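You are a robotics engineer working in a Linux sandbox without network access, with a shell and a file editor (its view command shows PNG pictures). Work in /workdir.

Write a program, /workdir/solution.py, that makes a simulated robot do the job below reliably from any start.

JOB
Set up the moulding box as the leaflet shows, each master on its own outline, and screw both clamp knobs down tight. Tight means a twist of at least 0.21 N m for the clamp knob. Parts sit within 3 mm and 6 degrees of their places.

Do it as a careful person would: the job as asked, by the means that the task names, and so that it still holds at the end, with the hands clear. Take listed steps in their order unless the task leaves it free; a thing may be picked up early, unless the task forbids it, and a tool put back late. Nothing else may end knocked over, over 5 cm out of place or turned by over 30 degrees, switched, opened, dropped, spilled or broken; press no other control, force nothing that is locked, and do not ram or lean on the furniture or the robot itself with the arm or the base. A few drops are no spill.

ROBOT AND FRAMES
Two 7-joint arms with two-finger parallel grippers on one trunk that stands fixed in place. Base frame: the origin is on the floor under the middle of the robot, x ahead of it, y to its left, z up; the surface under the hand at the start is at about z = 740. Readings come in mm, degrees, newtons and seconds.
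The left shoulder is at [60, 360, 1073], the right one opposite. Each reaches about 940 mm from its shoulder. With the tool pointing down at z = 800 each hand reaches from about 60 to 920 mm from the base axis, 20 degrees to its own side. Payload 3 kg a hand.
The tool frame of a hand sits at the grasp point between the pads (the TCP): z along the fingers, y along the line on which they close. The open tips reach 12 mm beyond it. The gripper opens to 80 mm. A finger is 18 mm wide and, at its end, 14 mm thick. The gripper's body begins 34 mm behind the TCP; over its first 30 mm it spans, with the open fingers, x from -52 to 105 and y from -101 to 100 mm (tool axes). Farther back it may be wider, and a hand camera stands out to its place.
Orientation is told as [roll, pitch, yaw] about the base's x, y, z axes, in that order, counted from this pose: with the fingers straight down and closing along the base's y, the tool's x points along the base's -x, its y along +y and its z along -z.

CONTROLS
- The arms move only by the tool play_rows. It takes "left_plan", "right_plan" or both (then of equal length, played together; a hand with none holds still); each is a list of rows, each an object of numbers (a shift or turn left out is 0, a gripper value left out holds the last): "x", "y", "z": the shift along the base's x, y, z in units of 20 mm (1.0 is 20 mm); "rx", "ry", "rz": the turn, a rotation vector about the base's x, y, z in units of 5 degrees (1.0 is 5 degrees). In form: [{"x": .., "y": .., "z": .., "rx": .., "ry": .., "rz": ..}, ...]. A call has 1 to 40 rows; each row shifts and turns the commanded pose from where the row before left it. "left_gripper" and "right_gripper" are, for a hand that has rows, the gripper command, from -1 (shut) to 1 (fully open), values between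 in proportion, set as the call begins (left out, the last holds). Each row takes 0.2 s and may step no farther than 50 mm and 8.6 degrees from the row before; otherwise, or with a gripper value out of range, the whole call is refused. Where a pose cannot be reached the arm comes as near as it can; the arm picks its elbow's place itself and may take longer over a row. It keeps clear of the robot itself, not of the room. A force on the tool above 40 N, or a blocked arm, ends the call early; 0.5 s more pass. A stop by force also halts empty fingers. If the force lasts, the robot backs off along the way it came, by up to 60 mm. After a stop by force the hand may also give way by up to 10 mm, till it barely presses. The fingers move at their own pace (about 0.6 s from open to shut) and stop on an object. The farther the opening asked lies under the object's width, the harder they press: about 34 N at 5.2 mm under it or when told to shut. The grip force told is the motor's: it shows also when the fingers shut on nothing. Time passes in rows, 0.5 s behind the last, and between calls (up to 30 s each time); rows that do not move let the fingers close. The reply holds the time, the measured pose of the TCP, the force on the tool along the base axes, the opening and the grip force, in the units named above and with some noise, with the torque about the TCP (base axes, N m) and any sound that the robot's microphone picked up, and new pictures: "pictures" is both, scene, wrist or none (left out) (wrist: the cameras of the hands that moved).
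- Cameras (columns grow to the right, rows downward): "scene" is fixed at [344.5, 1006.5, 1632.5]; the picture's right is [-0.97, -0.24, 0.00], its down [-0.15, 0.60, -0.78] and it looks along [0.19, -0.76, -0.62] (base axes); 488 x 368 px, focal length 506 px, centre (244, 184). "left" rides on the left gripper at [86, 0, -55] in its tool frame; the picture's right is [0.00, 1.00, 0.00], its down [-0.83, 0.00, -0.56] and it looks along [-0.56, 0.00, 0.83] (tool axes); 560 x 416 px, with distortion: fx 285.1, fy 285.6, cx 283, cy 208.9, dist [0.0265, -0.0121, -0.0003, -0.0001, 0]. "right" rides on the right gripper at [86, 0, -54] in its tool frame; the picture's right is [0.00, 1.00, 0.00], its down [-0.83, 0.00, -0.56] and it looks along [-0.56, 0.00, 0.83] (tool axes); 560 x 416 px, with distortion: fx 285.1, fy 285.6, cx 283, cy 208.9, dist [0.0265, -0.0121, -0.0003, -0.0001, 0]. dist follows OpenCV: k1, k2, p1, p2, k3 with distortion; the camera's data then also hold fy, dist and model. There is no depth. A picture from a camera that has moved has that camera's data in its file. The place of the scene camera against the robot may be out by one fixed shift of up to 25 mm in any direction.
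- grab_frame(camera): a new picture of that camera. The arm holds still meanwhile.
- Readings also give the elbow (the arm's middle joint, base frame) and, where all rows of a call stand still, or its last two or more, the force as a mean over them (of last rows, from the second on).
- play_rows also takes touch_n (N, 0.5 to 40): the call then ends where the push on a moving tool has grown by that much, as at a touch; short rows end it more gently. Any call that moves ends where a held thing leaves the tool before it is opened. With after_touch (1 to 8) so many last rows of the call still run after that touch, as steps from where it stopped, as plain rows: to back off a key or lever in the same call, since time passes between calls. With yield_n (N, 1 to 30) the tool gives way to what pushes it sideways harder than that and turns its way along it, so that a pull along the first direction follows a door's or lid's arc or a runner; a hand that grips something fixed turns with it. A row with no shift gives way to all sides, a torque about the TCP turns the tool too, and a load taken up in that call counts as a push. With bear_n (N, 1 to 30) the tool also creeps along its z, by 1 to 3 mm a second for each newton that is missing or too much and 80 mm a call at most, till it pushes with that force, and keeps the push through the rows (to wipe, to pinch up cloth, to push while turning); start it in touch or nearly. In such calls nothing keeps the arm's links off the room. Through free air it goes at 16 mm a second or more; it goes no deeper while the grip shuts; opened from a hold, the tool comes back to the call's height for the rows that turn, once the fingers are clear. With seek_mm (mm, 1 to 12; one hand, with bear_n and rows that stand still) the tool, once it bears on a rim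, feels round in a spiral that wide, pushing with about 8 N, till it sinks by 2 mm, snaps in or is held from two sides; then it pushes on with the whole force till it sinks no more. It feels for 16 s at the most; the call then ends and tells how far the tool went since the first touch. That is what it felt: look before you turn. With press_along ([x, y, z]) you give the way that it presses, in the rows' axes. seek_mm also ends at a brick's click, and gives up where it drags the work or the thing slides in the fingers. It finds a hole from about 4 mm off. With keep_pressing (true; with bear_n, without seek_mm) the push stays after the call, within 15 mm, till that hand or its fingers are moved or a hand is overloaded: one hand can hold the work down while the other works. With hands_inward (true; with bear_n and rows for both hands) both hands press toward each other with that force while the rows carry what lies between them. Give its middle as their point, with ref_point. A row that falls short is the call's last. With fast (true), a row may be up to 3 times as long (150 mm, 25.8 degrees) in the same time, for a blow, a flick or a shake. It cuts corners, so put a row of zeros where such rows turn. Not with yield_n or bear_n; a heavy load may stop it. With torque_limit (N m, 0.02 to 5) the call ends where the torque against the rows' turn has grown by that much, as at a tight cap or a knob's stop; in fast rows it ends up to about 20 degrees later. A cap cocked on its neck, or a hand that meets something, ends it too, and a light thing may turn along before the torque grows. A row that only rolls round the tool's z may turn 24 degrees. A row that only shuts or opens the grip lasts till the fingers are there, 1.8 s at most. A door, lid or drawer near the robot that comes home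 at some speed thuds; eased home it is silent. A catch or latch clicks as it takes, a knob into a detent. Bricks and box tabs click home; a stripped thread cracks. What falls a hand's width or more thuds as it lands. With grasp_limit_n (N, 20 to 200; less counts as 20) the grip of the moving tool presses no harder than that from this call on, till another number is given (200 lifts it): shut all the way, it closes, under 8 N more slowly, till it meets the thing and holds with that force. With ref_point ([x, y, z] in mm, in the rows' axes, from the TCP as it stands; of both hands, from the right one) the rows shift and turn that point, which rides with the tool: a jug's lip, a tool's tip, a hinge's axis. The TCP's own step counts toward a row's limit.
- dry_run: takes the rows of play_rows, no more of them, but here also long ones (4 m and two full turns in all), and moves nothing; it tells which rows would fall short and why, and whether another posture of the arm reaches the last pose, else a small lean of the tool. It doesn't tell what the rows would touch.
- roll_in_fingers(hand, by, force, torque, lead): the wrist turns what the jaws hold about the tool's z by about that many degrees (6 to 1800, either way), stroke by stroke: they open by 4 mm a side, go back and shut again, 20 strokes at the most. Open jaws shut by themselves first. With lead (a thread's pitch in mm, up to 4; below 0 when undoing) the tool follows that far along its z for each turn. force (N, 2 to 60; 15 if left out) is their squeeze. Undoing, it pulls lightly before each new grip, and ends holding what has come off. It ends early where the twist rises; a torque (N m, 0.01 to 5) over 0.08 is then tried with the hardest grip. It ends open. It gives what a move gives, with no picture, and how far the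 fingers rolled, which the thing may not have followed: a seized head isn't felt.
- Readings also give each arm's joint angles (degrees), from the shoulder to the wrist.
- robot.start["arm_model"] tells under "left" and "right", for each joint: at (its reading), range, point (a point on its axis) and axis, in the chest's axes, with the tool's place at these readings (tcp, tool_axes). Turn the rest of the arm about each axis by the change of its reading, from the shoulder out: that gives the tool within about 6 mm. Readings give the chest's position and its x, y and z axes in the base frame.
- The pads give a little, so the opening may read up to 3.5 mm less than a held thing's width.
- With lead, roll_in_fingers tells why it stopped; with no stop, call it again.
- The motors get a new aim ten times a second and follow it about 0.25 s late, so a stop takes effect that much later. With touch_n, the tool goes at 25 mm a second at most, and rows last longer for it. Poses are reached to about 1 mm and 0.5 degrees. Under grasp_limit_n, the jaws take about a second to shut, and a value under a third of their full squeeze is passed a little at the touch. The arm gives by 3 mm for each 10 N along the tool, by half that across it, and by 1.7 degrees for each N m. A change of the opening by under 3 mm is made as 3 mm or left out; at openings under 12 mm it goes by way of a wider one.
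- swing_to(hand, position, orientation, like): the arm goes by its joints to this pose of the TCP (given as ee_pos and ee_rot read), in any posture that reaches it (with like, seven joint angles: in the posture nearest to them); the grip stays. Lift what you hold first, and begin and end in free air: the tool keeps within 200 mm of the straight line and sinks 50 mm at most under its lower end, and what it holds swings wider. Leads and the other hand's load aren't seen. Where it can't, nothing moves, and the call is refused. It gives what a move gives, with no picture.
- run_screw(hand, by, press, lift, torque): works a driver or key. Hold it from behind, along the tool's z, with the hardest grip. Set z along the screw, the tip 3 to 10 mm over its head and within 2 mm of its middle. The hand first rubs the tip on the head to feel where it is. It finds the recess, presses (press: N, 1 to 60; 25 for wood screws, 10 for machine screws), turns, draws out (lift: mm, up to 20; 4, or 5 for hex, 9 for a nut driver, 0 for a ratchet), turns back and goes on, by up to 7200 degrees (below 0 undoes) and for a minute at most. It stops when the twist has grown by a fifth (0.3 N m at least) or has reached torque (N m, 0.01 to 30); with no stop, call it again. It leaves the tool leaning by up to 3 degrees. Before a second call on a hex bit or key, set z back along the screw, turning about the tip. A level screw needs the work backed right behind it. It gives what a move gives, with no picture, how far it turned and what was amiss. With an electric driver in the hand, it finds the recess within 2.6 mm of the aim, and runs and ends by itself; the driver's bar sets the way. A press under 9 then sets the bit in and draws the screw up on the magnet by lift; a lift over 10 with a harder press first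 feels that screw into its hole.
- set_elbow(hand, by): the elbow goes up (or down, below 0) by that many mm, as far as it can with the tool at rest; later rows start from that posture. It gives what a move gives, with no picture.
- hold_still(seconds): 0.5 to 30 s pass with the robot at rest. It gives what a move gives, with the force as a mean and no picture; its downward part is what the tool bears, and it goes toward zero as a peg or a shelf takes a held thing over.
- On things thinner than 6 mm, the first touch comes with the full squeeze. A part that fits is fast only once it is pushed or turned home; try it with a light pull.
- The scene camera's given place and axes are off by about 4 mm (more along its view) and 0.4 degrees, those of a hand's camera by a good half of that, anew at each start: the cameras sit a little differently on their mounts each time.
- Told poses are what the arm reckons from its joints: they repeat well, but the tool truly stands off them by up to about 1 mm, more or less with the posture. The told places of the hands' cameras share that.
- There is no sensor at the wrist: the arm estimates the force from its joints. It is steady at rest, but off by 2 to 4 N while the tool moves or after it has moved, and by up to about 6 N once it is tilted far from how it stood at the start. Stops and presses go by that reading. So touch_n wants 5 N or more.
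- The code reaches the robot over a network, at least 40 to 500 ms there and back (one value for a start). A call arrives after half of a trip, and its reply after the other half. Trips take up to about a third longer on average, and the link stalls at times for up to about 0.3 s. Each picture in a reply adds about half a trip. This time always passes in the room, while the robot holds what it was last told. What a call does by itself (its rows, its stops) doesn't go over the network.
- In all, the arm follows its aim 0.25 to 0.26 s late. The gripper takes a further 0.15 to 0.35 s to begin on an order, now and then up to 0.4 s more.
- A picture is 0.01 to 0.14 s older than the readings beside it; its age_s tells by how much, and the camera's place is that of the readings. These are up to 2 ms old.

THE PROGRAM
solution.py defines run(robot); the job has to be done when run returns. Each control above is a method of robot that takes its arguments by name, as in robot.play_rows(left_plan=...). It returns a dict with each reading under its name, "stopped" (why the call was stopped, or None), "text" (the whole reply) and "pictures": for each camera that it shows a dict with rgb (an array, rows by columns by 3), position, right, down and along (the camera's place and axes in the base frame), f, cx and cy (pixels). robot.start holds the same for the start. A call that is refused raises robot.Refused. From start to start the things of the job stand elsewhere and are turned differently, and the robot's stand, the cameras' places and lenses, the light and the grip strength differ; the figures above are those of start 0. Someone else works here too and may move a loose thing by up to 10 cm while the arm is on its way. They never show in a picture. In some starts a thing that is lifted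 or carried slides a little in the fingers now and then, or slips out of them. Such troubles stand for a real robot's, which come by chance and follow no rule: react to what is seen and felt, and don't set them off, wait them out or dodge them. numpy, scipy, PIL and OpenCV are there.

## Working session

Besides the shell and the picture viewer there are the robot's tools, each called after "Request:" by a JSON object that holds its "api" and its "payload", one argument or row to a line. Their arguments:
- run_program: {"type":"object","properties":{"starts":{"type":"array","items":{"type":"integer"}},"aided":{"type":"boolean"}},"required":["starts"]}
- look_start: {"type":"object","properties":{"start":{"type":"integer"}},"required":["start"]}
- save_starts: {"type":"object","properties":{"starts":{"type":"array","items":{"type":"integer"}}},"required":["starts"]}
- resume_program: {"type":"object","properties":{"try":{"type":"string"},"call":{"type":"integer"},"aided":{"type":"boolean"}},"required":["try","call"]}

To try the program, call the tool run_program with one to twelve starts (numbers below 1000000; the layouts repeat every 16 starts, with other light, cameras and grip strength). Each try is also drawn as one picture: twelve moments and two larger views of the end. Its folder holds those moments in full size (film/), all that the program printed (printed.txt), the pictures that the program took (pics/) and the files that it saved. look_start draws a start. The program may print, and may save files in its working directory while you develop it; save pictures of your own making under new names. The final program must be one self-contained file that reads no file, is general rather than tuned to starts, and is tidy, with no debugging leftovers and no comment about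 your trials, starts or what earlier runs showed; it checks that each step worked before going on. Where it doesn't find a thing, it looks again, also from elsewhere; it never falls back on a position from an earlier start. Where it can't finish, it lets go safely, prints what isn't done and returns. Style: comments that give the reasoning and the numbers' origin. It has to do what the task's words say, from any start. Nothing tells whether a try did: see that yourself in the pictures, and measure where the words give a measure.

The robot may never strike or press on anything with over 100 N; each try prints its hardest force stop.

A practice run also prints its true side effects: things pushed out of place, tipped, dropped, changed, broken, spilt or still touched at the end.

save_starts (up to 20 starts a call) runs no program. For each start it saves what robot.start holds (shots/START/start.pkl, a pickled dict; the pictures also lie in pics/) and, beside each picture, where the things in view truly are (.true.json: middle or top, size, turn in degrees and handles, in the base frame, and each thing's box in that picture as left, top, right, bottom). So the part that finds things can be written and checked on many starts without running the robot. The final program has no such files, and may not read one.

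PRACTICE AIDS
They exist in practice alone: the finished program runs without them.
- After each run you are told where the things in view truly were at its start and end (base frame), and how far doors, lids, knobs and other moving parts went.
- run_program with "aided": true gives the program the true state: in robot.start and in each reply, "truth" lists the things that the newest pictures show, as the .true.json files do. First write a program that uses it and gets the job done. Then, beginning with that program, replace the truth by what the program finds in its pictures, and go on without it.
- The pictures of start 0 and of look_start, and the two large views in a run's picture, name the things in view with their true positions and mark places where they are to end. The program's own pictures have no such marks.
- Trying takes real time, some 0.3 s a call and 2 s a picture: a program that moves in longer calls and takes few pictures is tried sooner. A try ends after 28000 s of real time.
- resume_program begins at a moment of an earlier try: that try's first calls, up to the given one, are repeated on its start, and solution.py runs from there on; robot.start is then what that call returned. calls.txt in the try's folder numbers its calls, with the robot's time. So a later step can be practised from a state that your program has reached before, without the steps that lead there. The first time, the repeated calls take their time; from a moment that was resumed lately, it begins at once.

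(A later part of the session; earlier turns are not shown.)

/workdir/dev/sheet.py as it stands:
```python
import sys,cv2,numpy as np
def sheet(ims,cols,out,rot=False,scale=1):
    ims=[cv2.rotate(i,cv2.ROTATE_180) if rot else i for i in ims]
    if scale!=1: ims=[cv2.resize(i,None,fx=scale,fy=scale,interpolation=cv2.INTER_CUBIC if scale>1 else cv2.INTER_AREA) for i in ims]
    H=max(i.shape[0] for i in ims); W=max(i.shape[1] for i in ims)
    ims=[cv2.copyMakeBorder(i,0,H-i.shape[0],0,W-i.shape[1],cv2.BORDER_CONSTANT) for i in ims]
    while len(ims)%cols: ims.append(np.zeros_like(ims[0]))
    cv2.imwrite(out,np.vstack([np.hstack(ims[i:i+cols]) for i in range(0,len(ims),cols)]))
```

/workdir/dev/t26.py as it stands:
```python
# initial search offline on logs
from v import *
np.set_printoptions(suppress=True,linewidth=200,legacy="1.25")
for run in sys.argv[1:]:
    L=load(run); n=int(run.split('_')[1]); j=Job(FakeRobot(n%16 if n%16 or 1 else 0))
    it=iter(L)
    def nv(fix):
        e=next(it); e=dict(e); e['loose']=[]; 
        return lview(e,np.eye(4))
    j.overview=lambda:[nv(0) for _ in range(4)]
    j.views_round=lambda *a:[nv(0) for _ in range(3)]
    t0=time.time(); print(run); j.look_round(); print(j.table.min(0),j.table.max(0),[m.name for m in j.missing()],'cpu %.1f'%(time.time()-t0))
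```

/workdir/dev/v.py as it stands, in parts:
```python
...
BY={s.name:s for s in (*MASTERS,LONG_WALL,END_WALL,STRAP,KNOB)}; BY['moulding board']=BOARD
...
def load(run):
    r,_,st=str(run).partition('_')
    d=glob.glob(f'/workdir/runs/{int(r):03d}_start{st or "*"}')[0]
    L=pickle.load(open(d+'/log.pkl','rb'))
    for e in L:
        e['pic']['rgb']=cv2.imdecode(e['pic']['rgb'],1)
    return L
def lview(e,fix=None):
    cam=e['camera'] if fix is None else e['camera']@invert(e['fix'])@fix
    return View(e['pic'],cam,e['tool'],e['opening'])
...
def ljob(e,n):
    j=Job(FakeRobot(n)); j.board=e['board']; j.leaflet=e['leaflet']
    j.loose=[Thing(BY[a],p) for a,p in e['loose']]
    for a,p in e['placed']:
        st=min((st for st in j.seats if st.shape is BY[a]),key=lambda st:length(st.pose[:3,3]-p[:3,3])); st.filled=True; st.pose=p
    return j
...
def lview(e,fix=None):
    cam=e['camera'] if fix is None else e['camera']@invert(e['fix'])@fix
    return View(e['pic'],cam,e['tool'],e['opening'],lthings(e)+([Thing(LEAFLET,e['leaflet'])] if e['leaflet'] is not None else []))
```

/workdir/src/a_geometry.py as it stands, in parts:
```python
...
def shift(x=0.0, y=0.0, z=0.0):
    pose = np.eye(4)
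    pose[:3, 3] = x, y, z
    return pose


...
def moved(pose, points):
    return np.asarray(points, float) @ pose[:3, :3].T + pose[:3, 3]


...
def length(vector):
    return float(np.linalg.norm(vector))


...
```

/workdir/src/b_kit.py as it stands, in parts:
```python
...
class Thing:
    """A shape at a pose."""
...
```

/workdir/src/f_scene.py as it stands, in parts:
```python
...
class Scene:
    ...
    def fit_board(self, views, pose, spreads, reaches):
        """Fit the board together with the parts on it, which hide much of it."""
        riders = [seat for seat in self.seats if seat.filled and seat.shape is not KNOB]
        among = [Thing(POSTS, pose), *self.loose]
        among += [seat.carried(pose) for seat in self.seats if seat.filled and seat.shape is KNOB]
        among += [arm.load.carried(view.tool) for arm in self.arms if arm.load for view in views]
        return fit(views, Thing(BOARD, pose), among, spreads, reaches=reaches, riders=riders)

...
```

View /tmp/b.png

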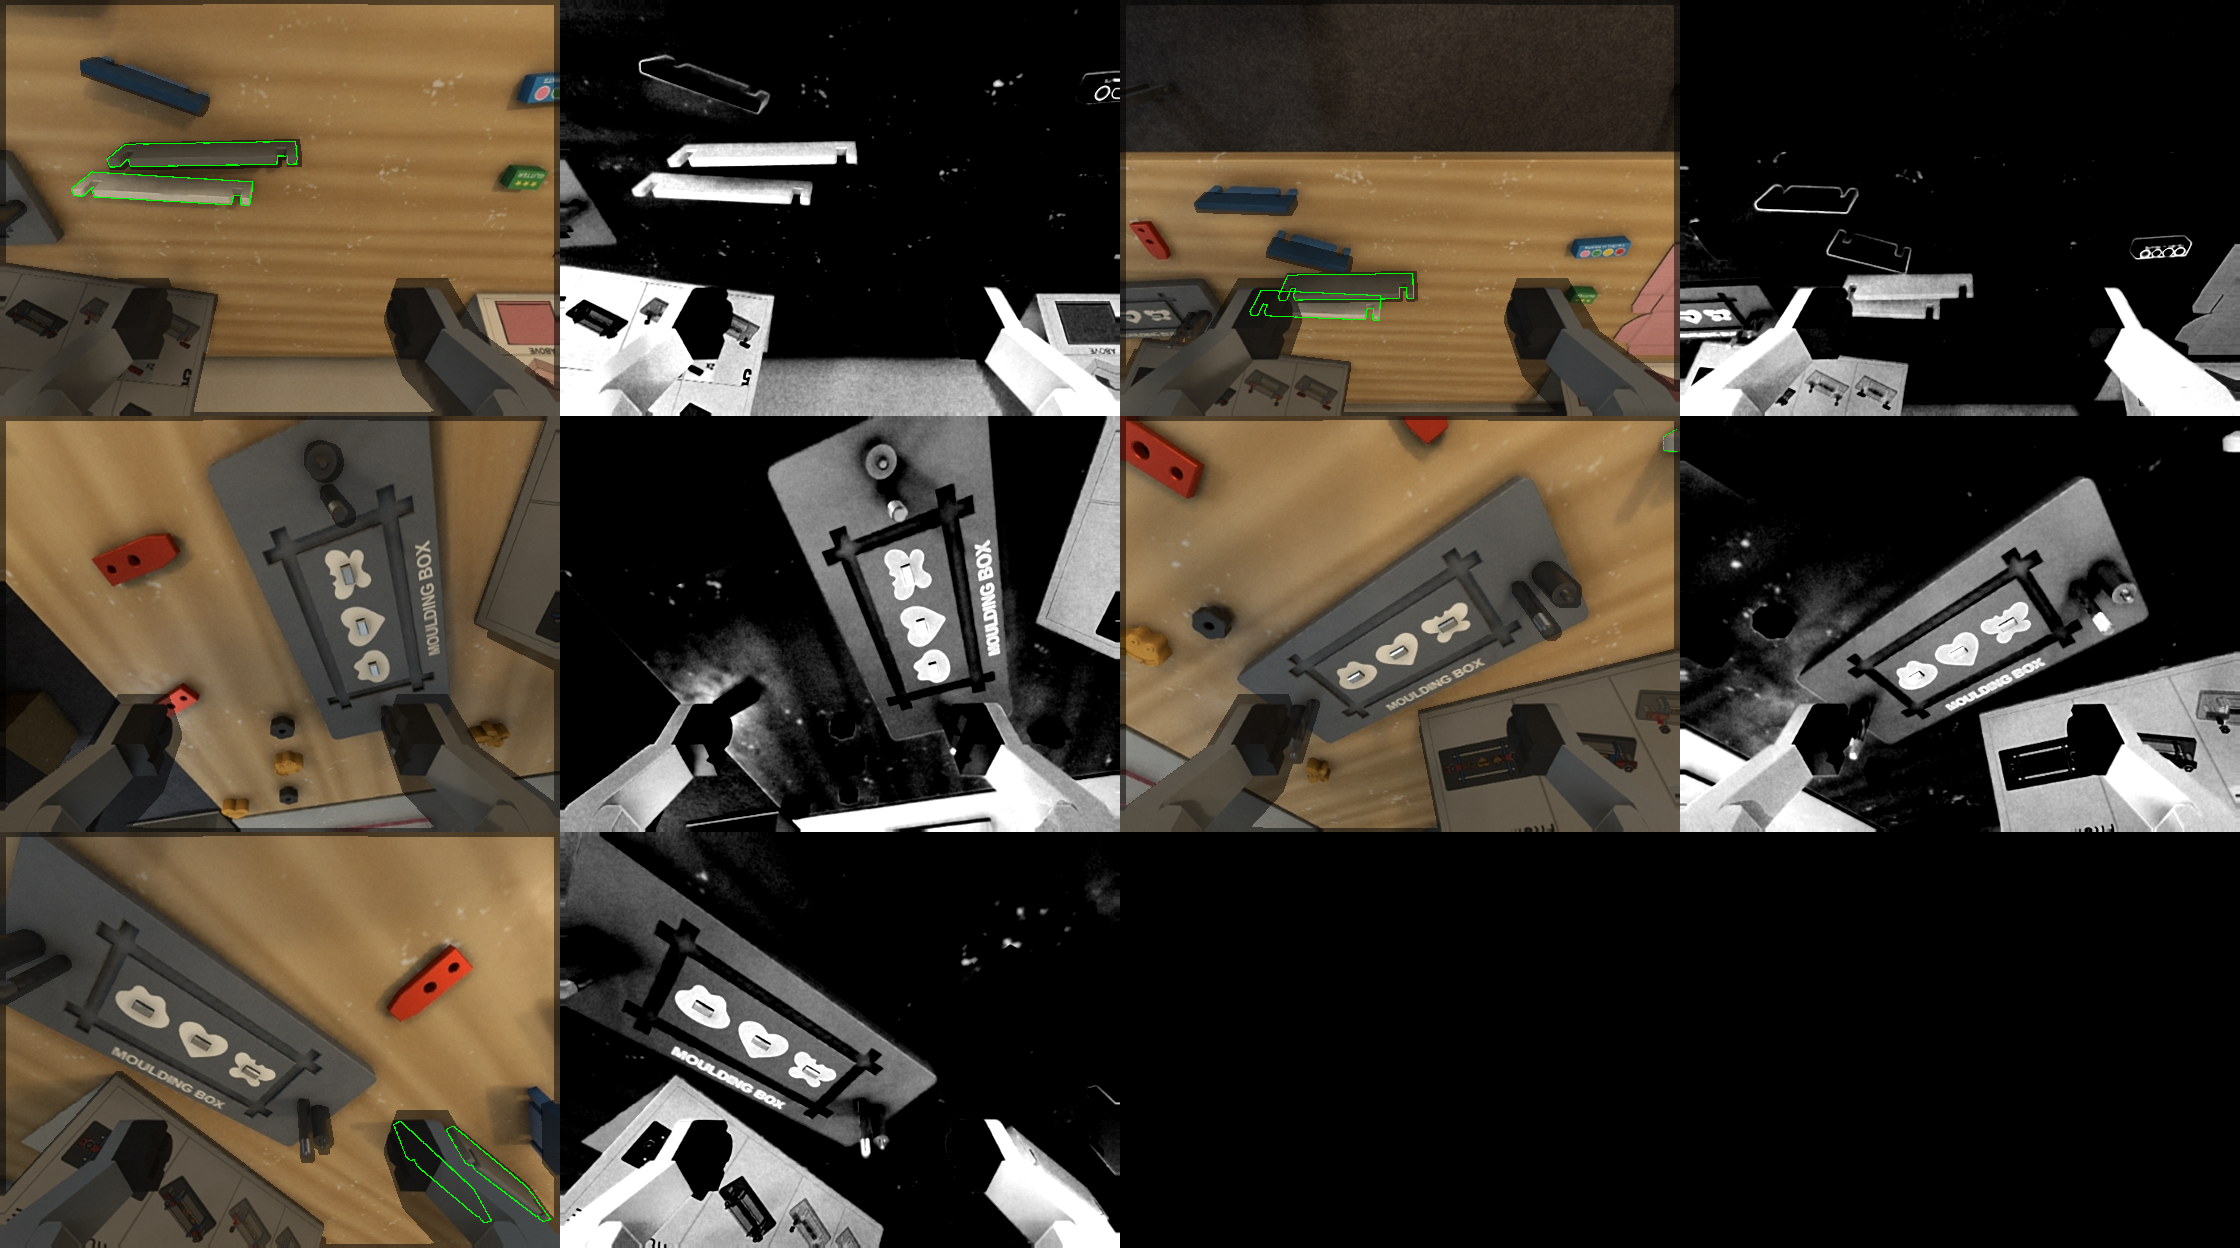

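```bash
cd /workdir/dev; python3 t26.py 12_10 12_13 | grep -v calibrate | cut -c1-120; cat > t27.py <<'P'
# tracked fits on a log: board, take, load
from v import *
np.set_printoptions(suppress=True,linewidth=200,legacy="1.25")
run=sys.argv[1]; L=load(run); n=int(run.split('_')[1])
for i,e in enumerate(L):
    if e['by'] not in('lower_into','put_in','tighten'): continue
    j=ljob(e,n); v=lview(e); arm=j.arms[e['hand']=='right']
    if e['load']: arm.load=Thing(BY[e['load'][0]],e['load'][1])
    out=[]
    for off in ((0,0),(2.5,0),(0,-2.5)):
        f=j.fit_board([v],shift(*off)@e['board'],(3,3,0.5,0.01,0.01,1),(8,5,3,2,2))
        stud=lambda P:min(moved(P,[(-118,0,84),(118,0,84),(0,0,19)]),key=lambda p:length(p-v.tool[:3,3]))
        out.append('%s %.2f %.2f %d'%((stud(f.pose)-stud(e['board'])).round(1),*f[1:]))
    g=j.fit_board([v],shift(30,25)@e['board'],(3,3,0.5,0.01,0.01,1),(8,5,3,2,2))
    print(i,e['by'],e['load'] and e['load'][0],' | '.join(out),' far: %.2f %.2f'%g[1:3])
P
python3 t27.py 12_6
```

```text
12_10
  find board [ 791.1 -109.3  740. ] 93.1 [   0.81    0.67 3864.3 ]
  found 0.75 long wall [709.8 293.3 762. ] 91.2 [  0.97   0.97 748.32]
  found 0.75 clamp strap [629.3   1.2 745. ] -176.8 [   0.95    0.95 1015.83]
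  found 0.75 end wall [634.  247.4 762. ] 69.9 [  0.96   0.95 877.59]
  found 0.75 end wall [542.4 183.7 762. ] 87.4 [  0.96   0.94 524.68]
  found 0.75 long wall [756.9 237.6 762. ] 86.5 [  0.96   0.94 829.9 ]
  found 0.75 clamp strap [ 561.8 -166.5  745. ] 19.9 [  0.9    0.9  206.43]
  found 0.75 clamp knob [ 635.4 -409.4  748.5] 13.5 [  0.84   0.81 281.23]
  found 0.75 butterfly master [ 925.7 -335.8  748. ] 144.3 [  0.8    0.79 456.04]
  found 0.75 clamp knob [ 677.6 -240.7  748.5] 5.7 [  0.88   0.77 511.4 ]
  found 0.75 heart master [ 535.8 -429.8  748.7] -18.4 [  0.77   0.77 183.86]
  found 0.4 frog master [ 659.  -322.5  748.2] 6.4 [  0.75   0.75 313.11]
[ 492. -472.] [1014.  716.] [] cpu 13.1
12_13
  find board [588.8  47.3 740. ] -90.6 [   0.93    0.77 4095.77]
  found 0.75 long wall [578.2 363.1 762. ] 102.2 [   0.98    0.98 1130.16]
  found 0.75 long wall [718.8 277.7 762. ] 99.7 [  0.97   0.97 696.82]
  found 0.75 clamp strap [ 613.  -204.6  745. ] 64.4 [  0.96   0.96 491.85]
  found 0.75 end wall [498.9 311.9 762. ] 87.5 [  0.96   0.94 474.14]
  found 0.75 end wall [446.2 339.2 762. ] 89.6 [  0.95   0.94 390.55]
  found 0.75 heart master [415.3  -0.4 748.8] 130.8 [  0.89   0.89 732.17]
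  found 0.75 frog master [ 722.9 -162.7  748.2] 83.5 [  0.83   0.83 176.87]
  found 0.75 clamp strap [451.5 201.8 745. ] -90.9 [  0.83   0.83 737.4 ]
  found 0.75 clamp knob [ 545.6 -308.6  748.5] 20.6 [  0.85   0.82 139.57]
  found 0.75 butterfly master [481.5  22.2 748. ] -74.6 [  0.79   0.78 837.7 ]
  found 0.4 clamp knob [ 440.7 -129.3  748.5] -21.4 [  0.87   0.68 157.16]
[ 354. -424.] [1014.  716.] [] cpu 11.6
12 lower_into butterfly master [ 1.2 -1.3  0.2] 0.95 0.75 1872 | [ 1.2 -1.3  0.2] 0.95 0.75 1867 | [ 1.2 -1.3  0.2] 0.95 0.75 1872  far: 0.35 0.13
13 lower_into butterfly master [-0.2 -0.5  0.2] 0.78 0.65 1864 | [-0.2 -0.4  0.2] 0.78 0.65 1876 | [-0.2 -0.5  0.2] 0.79 0.66 1912  far: 0.25 0.10
14 put_in None [-0.3 -0.1 -0.6] 0.87 0.70 2543 | [-0.3 -0.1 -0.6] 0.86 0.70 2550 | [-0.3 -0.1 -0.6] 0.86 0.70 2571  far: 0.24 0.10
17 lower_into heart master [-1.5  2.  -0.1] 0.92 0.74 3066 | [-1.5  2.  -0.1] 0.92 0.74 3065 | [-1.5  2.  -0.1] 0.92 0.74 3063  far: 0.26 0.11
18 lower_into heart master [-0.   0.  -0.2] 0.78 0.65 3253 | [-0.   0.1 -0.2] 0.78 0.65 3233 | [-0.   0.1 -0.2] 0.78 0.65 3139  far: 0.25 0.11
19 put_in None [-0.3  0.8 -0. ] 0.81 0.69 4050 | [-0.3  0.8 -0. ] 0.81 0.69 4047 | [-0.3  0.7 -0. ] 0.81 0.69 4040  far: 0.24 0.10
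22 lower_into frog master [ 0.1  0.1 -0.4] 0.96 0.76 1676 | [ 0.1  0.1 -0.4] 0.96 0.76 1676 | [ 0.1  0.1 -0.4] 0.96 0.76 1676  far: 0.26 0.10
23 lower_into frog master [0.3 0.3 0.3] 0.89 0.71 1871 | [0.3 0.3 0.3] 0.89 0.71 1871 | [0.3 0.3 0.3] 0.89 0.71 1870  far: 0.28 0.12
24 put_in None [-0.1  0.4 -0. ] 0.89 0.70 2663 | [-0.1  0.4 -0. ] 0.89 0.70 2663 | [-0.1  0.4 -0. ] 0.88 0.70 2624  far: 0.28 0.12
27 lower_into long wall [ 0.2  0.4 -0.1] 0.89 0.73 2223 | [ 0.2  0.4 -0.1] 0.89 0.73 2230 | [ 0.2  0.4 -0.1] 0.89 0.73 2228  far: 0.29 0.11
28 lower_into long wall [-0.2  0.   0.3] 0.75 0.63 2567 | [-0.2 -0.   0.3] 0.75 0.63 2577 | [-0.2  0.   0.3] 0.75 0.63 2568  far: 0.16 0.07
29 put_in None [ 0.3 -0.3 -0.4] 0.80 0.70 3211 | [ 0.3 -0.3 -0.4] 0.80 0.70 3246 | [ 0.3 -0.3 -0.4] 0.80 0.70 3213  far: 0.24 0.10
32 lower_into long wall [-0.2 -0.5 -1.3] 0.84 0.73 2113 | [-0.2 -0.5 -1.3] 0.84 0.73 2097 | [-0.2 -0.5 -1.2] 0.85 0.73 2122  far: 0.50 0.27
33 lower_into long wall [-0.   0.2 -0.6] 0.77 0.68 2411 | [-0.   0.2 -0.6] 0.77 0.68 2414 | [-0.   0.2 -0.6] 0.77 0.68 2410  far: 0.28 0.11
34 put_in None [ 0.2  0.5 -0.1] 0.84 0.74 3250 | [ 0.2  0.5 -0.1] 0.83 0.74 3237 | [ 0.3  0.5 -0.1] 0.83 0.74 3221  far: 0.23 0.04
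37 lower_into end wall [0.4 1.  0.1] 0.91 0.82 2788 | [0.4 1.  0.1] 0.91 0.82 2784 | [0.4 1.  0.1] 0.91 0.82 2793  far: 0.30 0.12
38 lower_into end wall [ 0.8 -0.2  0.4] 0.88 0.77 2285 | [ 0.8 -0.2  0.3] 0.88 0.77 2288 | [ 0.8 -0.2  0.3] 0.89 0.78 2368  far: 0.19 0.05
39 put_in None [-2.6  0.2  0.2] 0.89 0.79 2945 | [-2.6  0.2  0.2] 0.89 0.79 2952 | [-2.6  0.2  0.2] 0.89 0.79 2952  far: 0.19 0.06
42 lower_into end wall [-0.1  0.   0.9] 0.86 0.83 2396 | [-0.1  0.   0.9] 0.87 0.83 2502 | [-0.1  0.   1. ] 0.86 0.82 2367  far: 0.22 0.05
43 lower_into end wall [-0.5 -0.1  0.5] 0.83 0.79 2582 | [-0.5 -0.1  0.5] 0.83 0.79 2591 | [-0.5 -0.1  0.5] 0.83 0.79 2585  far: 0.21 0.04
44 put_in None [ 1.4  0.9 -0.1] 0.80 0.76 3106 | [ 1.4  0.9 -0.1] 0.80 0.76 3107 | [ 1.4  0.9 -0.1] 0.80 0.76 3087  far: 0.21 0.04
47 lower_into clamp strap [-0.1 -0.7 -0.4] 0.84 0.80 1388 | [-0.1 -0.7 -0.4] 0.84 0.80 1387 | [-0.1 -0.7 -0.4] 0.84 0.80 1388  far: 0.28 0.03
48 lower_into clamp strap [-0.   0.2  0.2] 0.80 0.75 1310 | [-0.   0.2  0.2] 0.80 0.75 1308 | [ 0.3 -4.1  0.4] 0.56 0.53 1068  far: 0.24 0.02
49 put_in None [ 0.   0.6 -0.2] 0.88 0.81 2510 | [ 0.1  0.6 -0.2] 0.88 0.81 2508 | [ 0.1  0.6 -0.2] 0.88 0.81 2506  far: 0.26 0.01
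52 lower_into clamp strap [0.4 3.2 0.4] 0.73 0.67 1403 | [0.4 3.2 0.4] 0.73 0.67 1406 | [0.4 3.1 0.4] 0.73 0.67 1403  far: 0.24 0.06
53 lower_into clamp strap [ 0.4 -0.7 -0.1] 0.68 0.62 1156 | [ 0.4 -0.7 -0.1] 0.68 0.62 1169 | [ 0.4 -0.7 -0.1] 0.68 0.62 1157  far: 0.25 0.08
54 put_in None [-0.4 -0.6 -0.1] 0.80 0.73 2466 | [-0.4 -0.6 -0.1] 0.80 0.73 2467 | [-0.4 -0.6 -0.1] 0.80 0.73 2467  far: 0.26 0.05
57 lower_into clamp knob [-0.1 -0.2 -0.3] 0.80 0.75 1914 | [-0.1 -0.2 -0.3] 0.80 0.75 1914 | [-0.1 -0.2 -0.3] 0.80 0.75 1914  far: 0.21 0.04
58 lower_into clamp knob [-0.3 -0.  -0.3] 0.79 0.75 1920 | [-0.3 -0.  -0.3] 0.79 0.75 1922 | [-0.3 -0.  -0.3] 0.79 0.75 1923  far: 0.22 0.04
59 put_in None [-0.4 -0.5 -0.3] 0.83 0.75 2444 | [-0.4 -0.5 -0.3] 0.83 0.74 2439 | [-0.4 -0.5 -0.3] 0.83 0.75 2455  far: 0.27 0.05
60 tighten None [-0.1  0.  -0.2] 0.83 0.75 2506 | [-0.1  0.  -0.1] 0.83 0.75 2499 | [-0.1 -0.  -0.2] 0.84 0.76 2534  far: 0.27 0.04
61 tighten None [-0.3 -1.   0.3] 0.85 0.80 2396 | [-0.3 -1.   0.3] 0.85 0.80 2381 | [-0.3 -1.   0.3] 0.85 0.80 2409  far: 0.30 0.05
67 lower_into clamp knob [-1.4  1.  -0.4] 0.86 0.83 1948 | [-1.4  1.  -0.4] 0.86 0.83 1945 | [-1.4  1.  -0.4] 0.86 0.83 1945  far: 0.25 0.01
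68 lower_into clamp knob [-0.1  3.9  0.1] 0.87 0.83 2007 | [-0.1  3.9  0.1] 0.87 0.83 2006 | [-0.1  3.9  0.1] 0.87 0.83 2004  far: 0.25 0.01
69 put_in None [-0.4  3.8 -0.3] 0.88 0.80 2313 | [-0.4  3.8 -0.3] 0.88 0.80 2315 | [-0.4  3.8 -0.3] 0.88 0.81 2303  far: 0.21 0.01
70 tighten None [-0.2  4.3  0. ] 0.90 0.81 2520 | [-0.2  4.3  0. ] 0.90 0.81 2519 | [-0.2  4.3  0. ] 0.89 0.81 2524  far: 0.22 0.01
71 tighten None [-2.5  3.   0.7] 0.89 0.85 2279 | [-2.5  3.   0.7] 0.89 0.85 2264 | [-2.5  3.   0.7] 0.89 0.84 2274  far: 0.26 0.04
```

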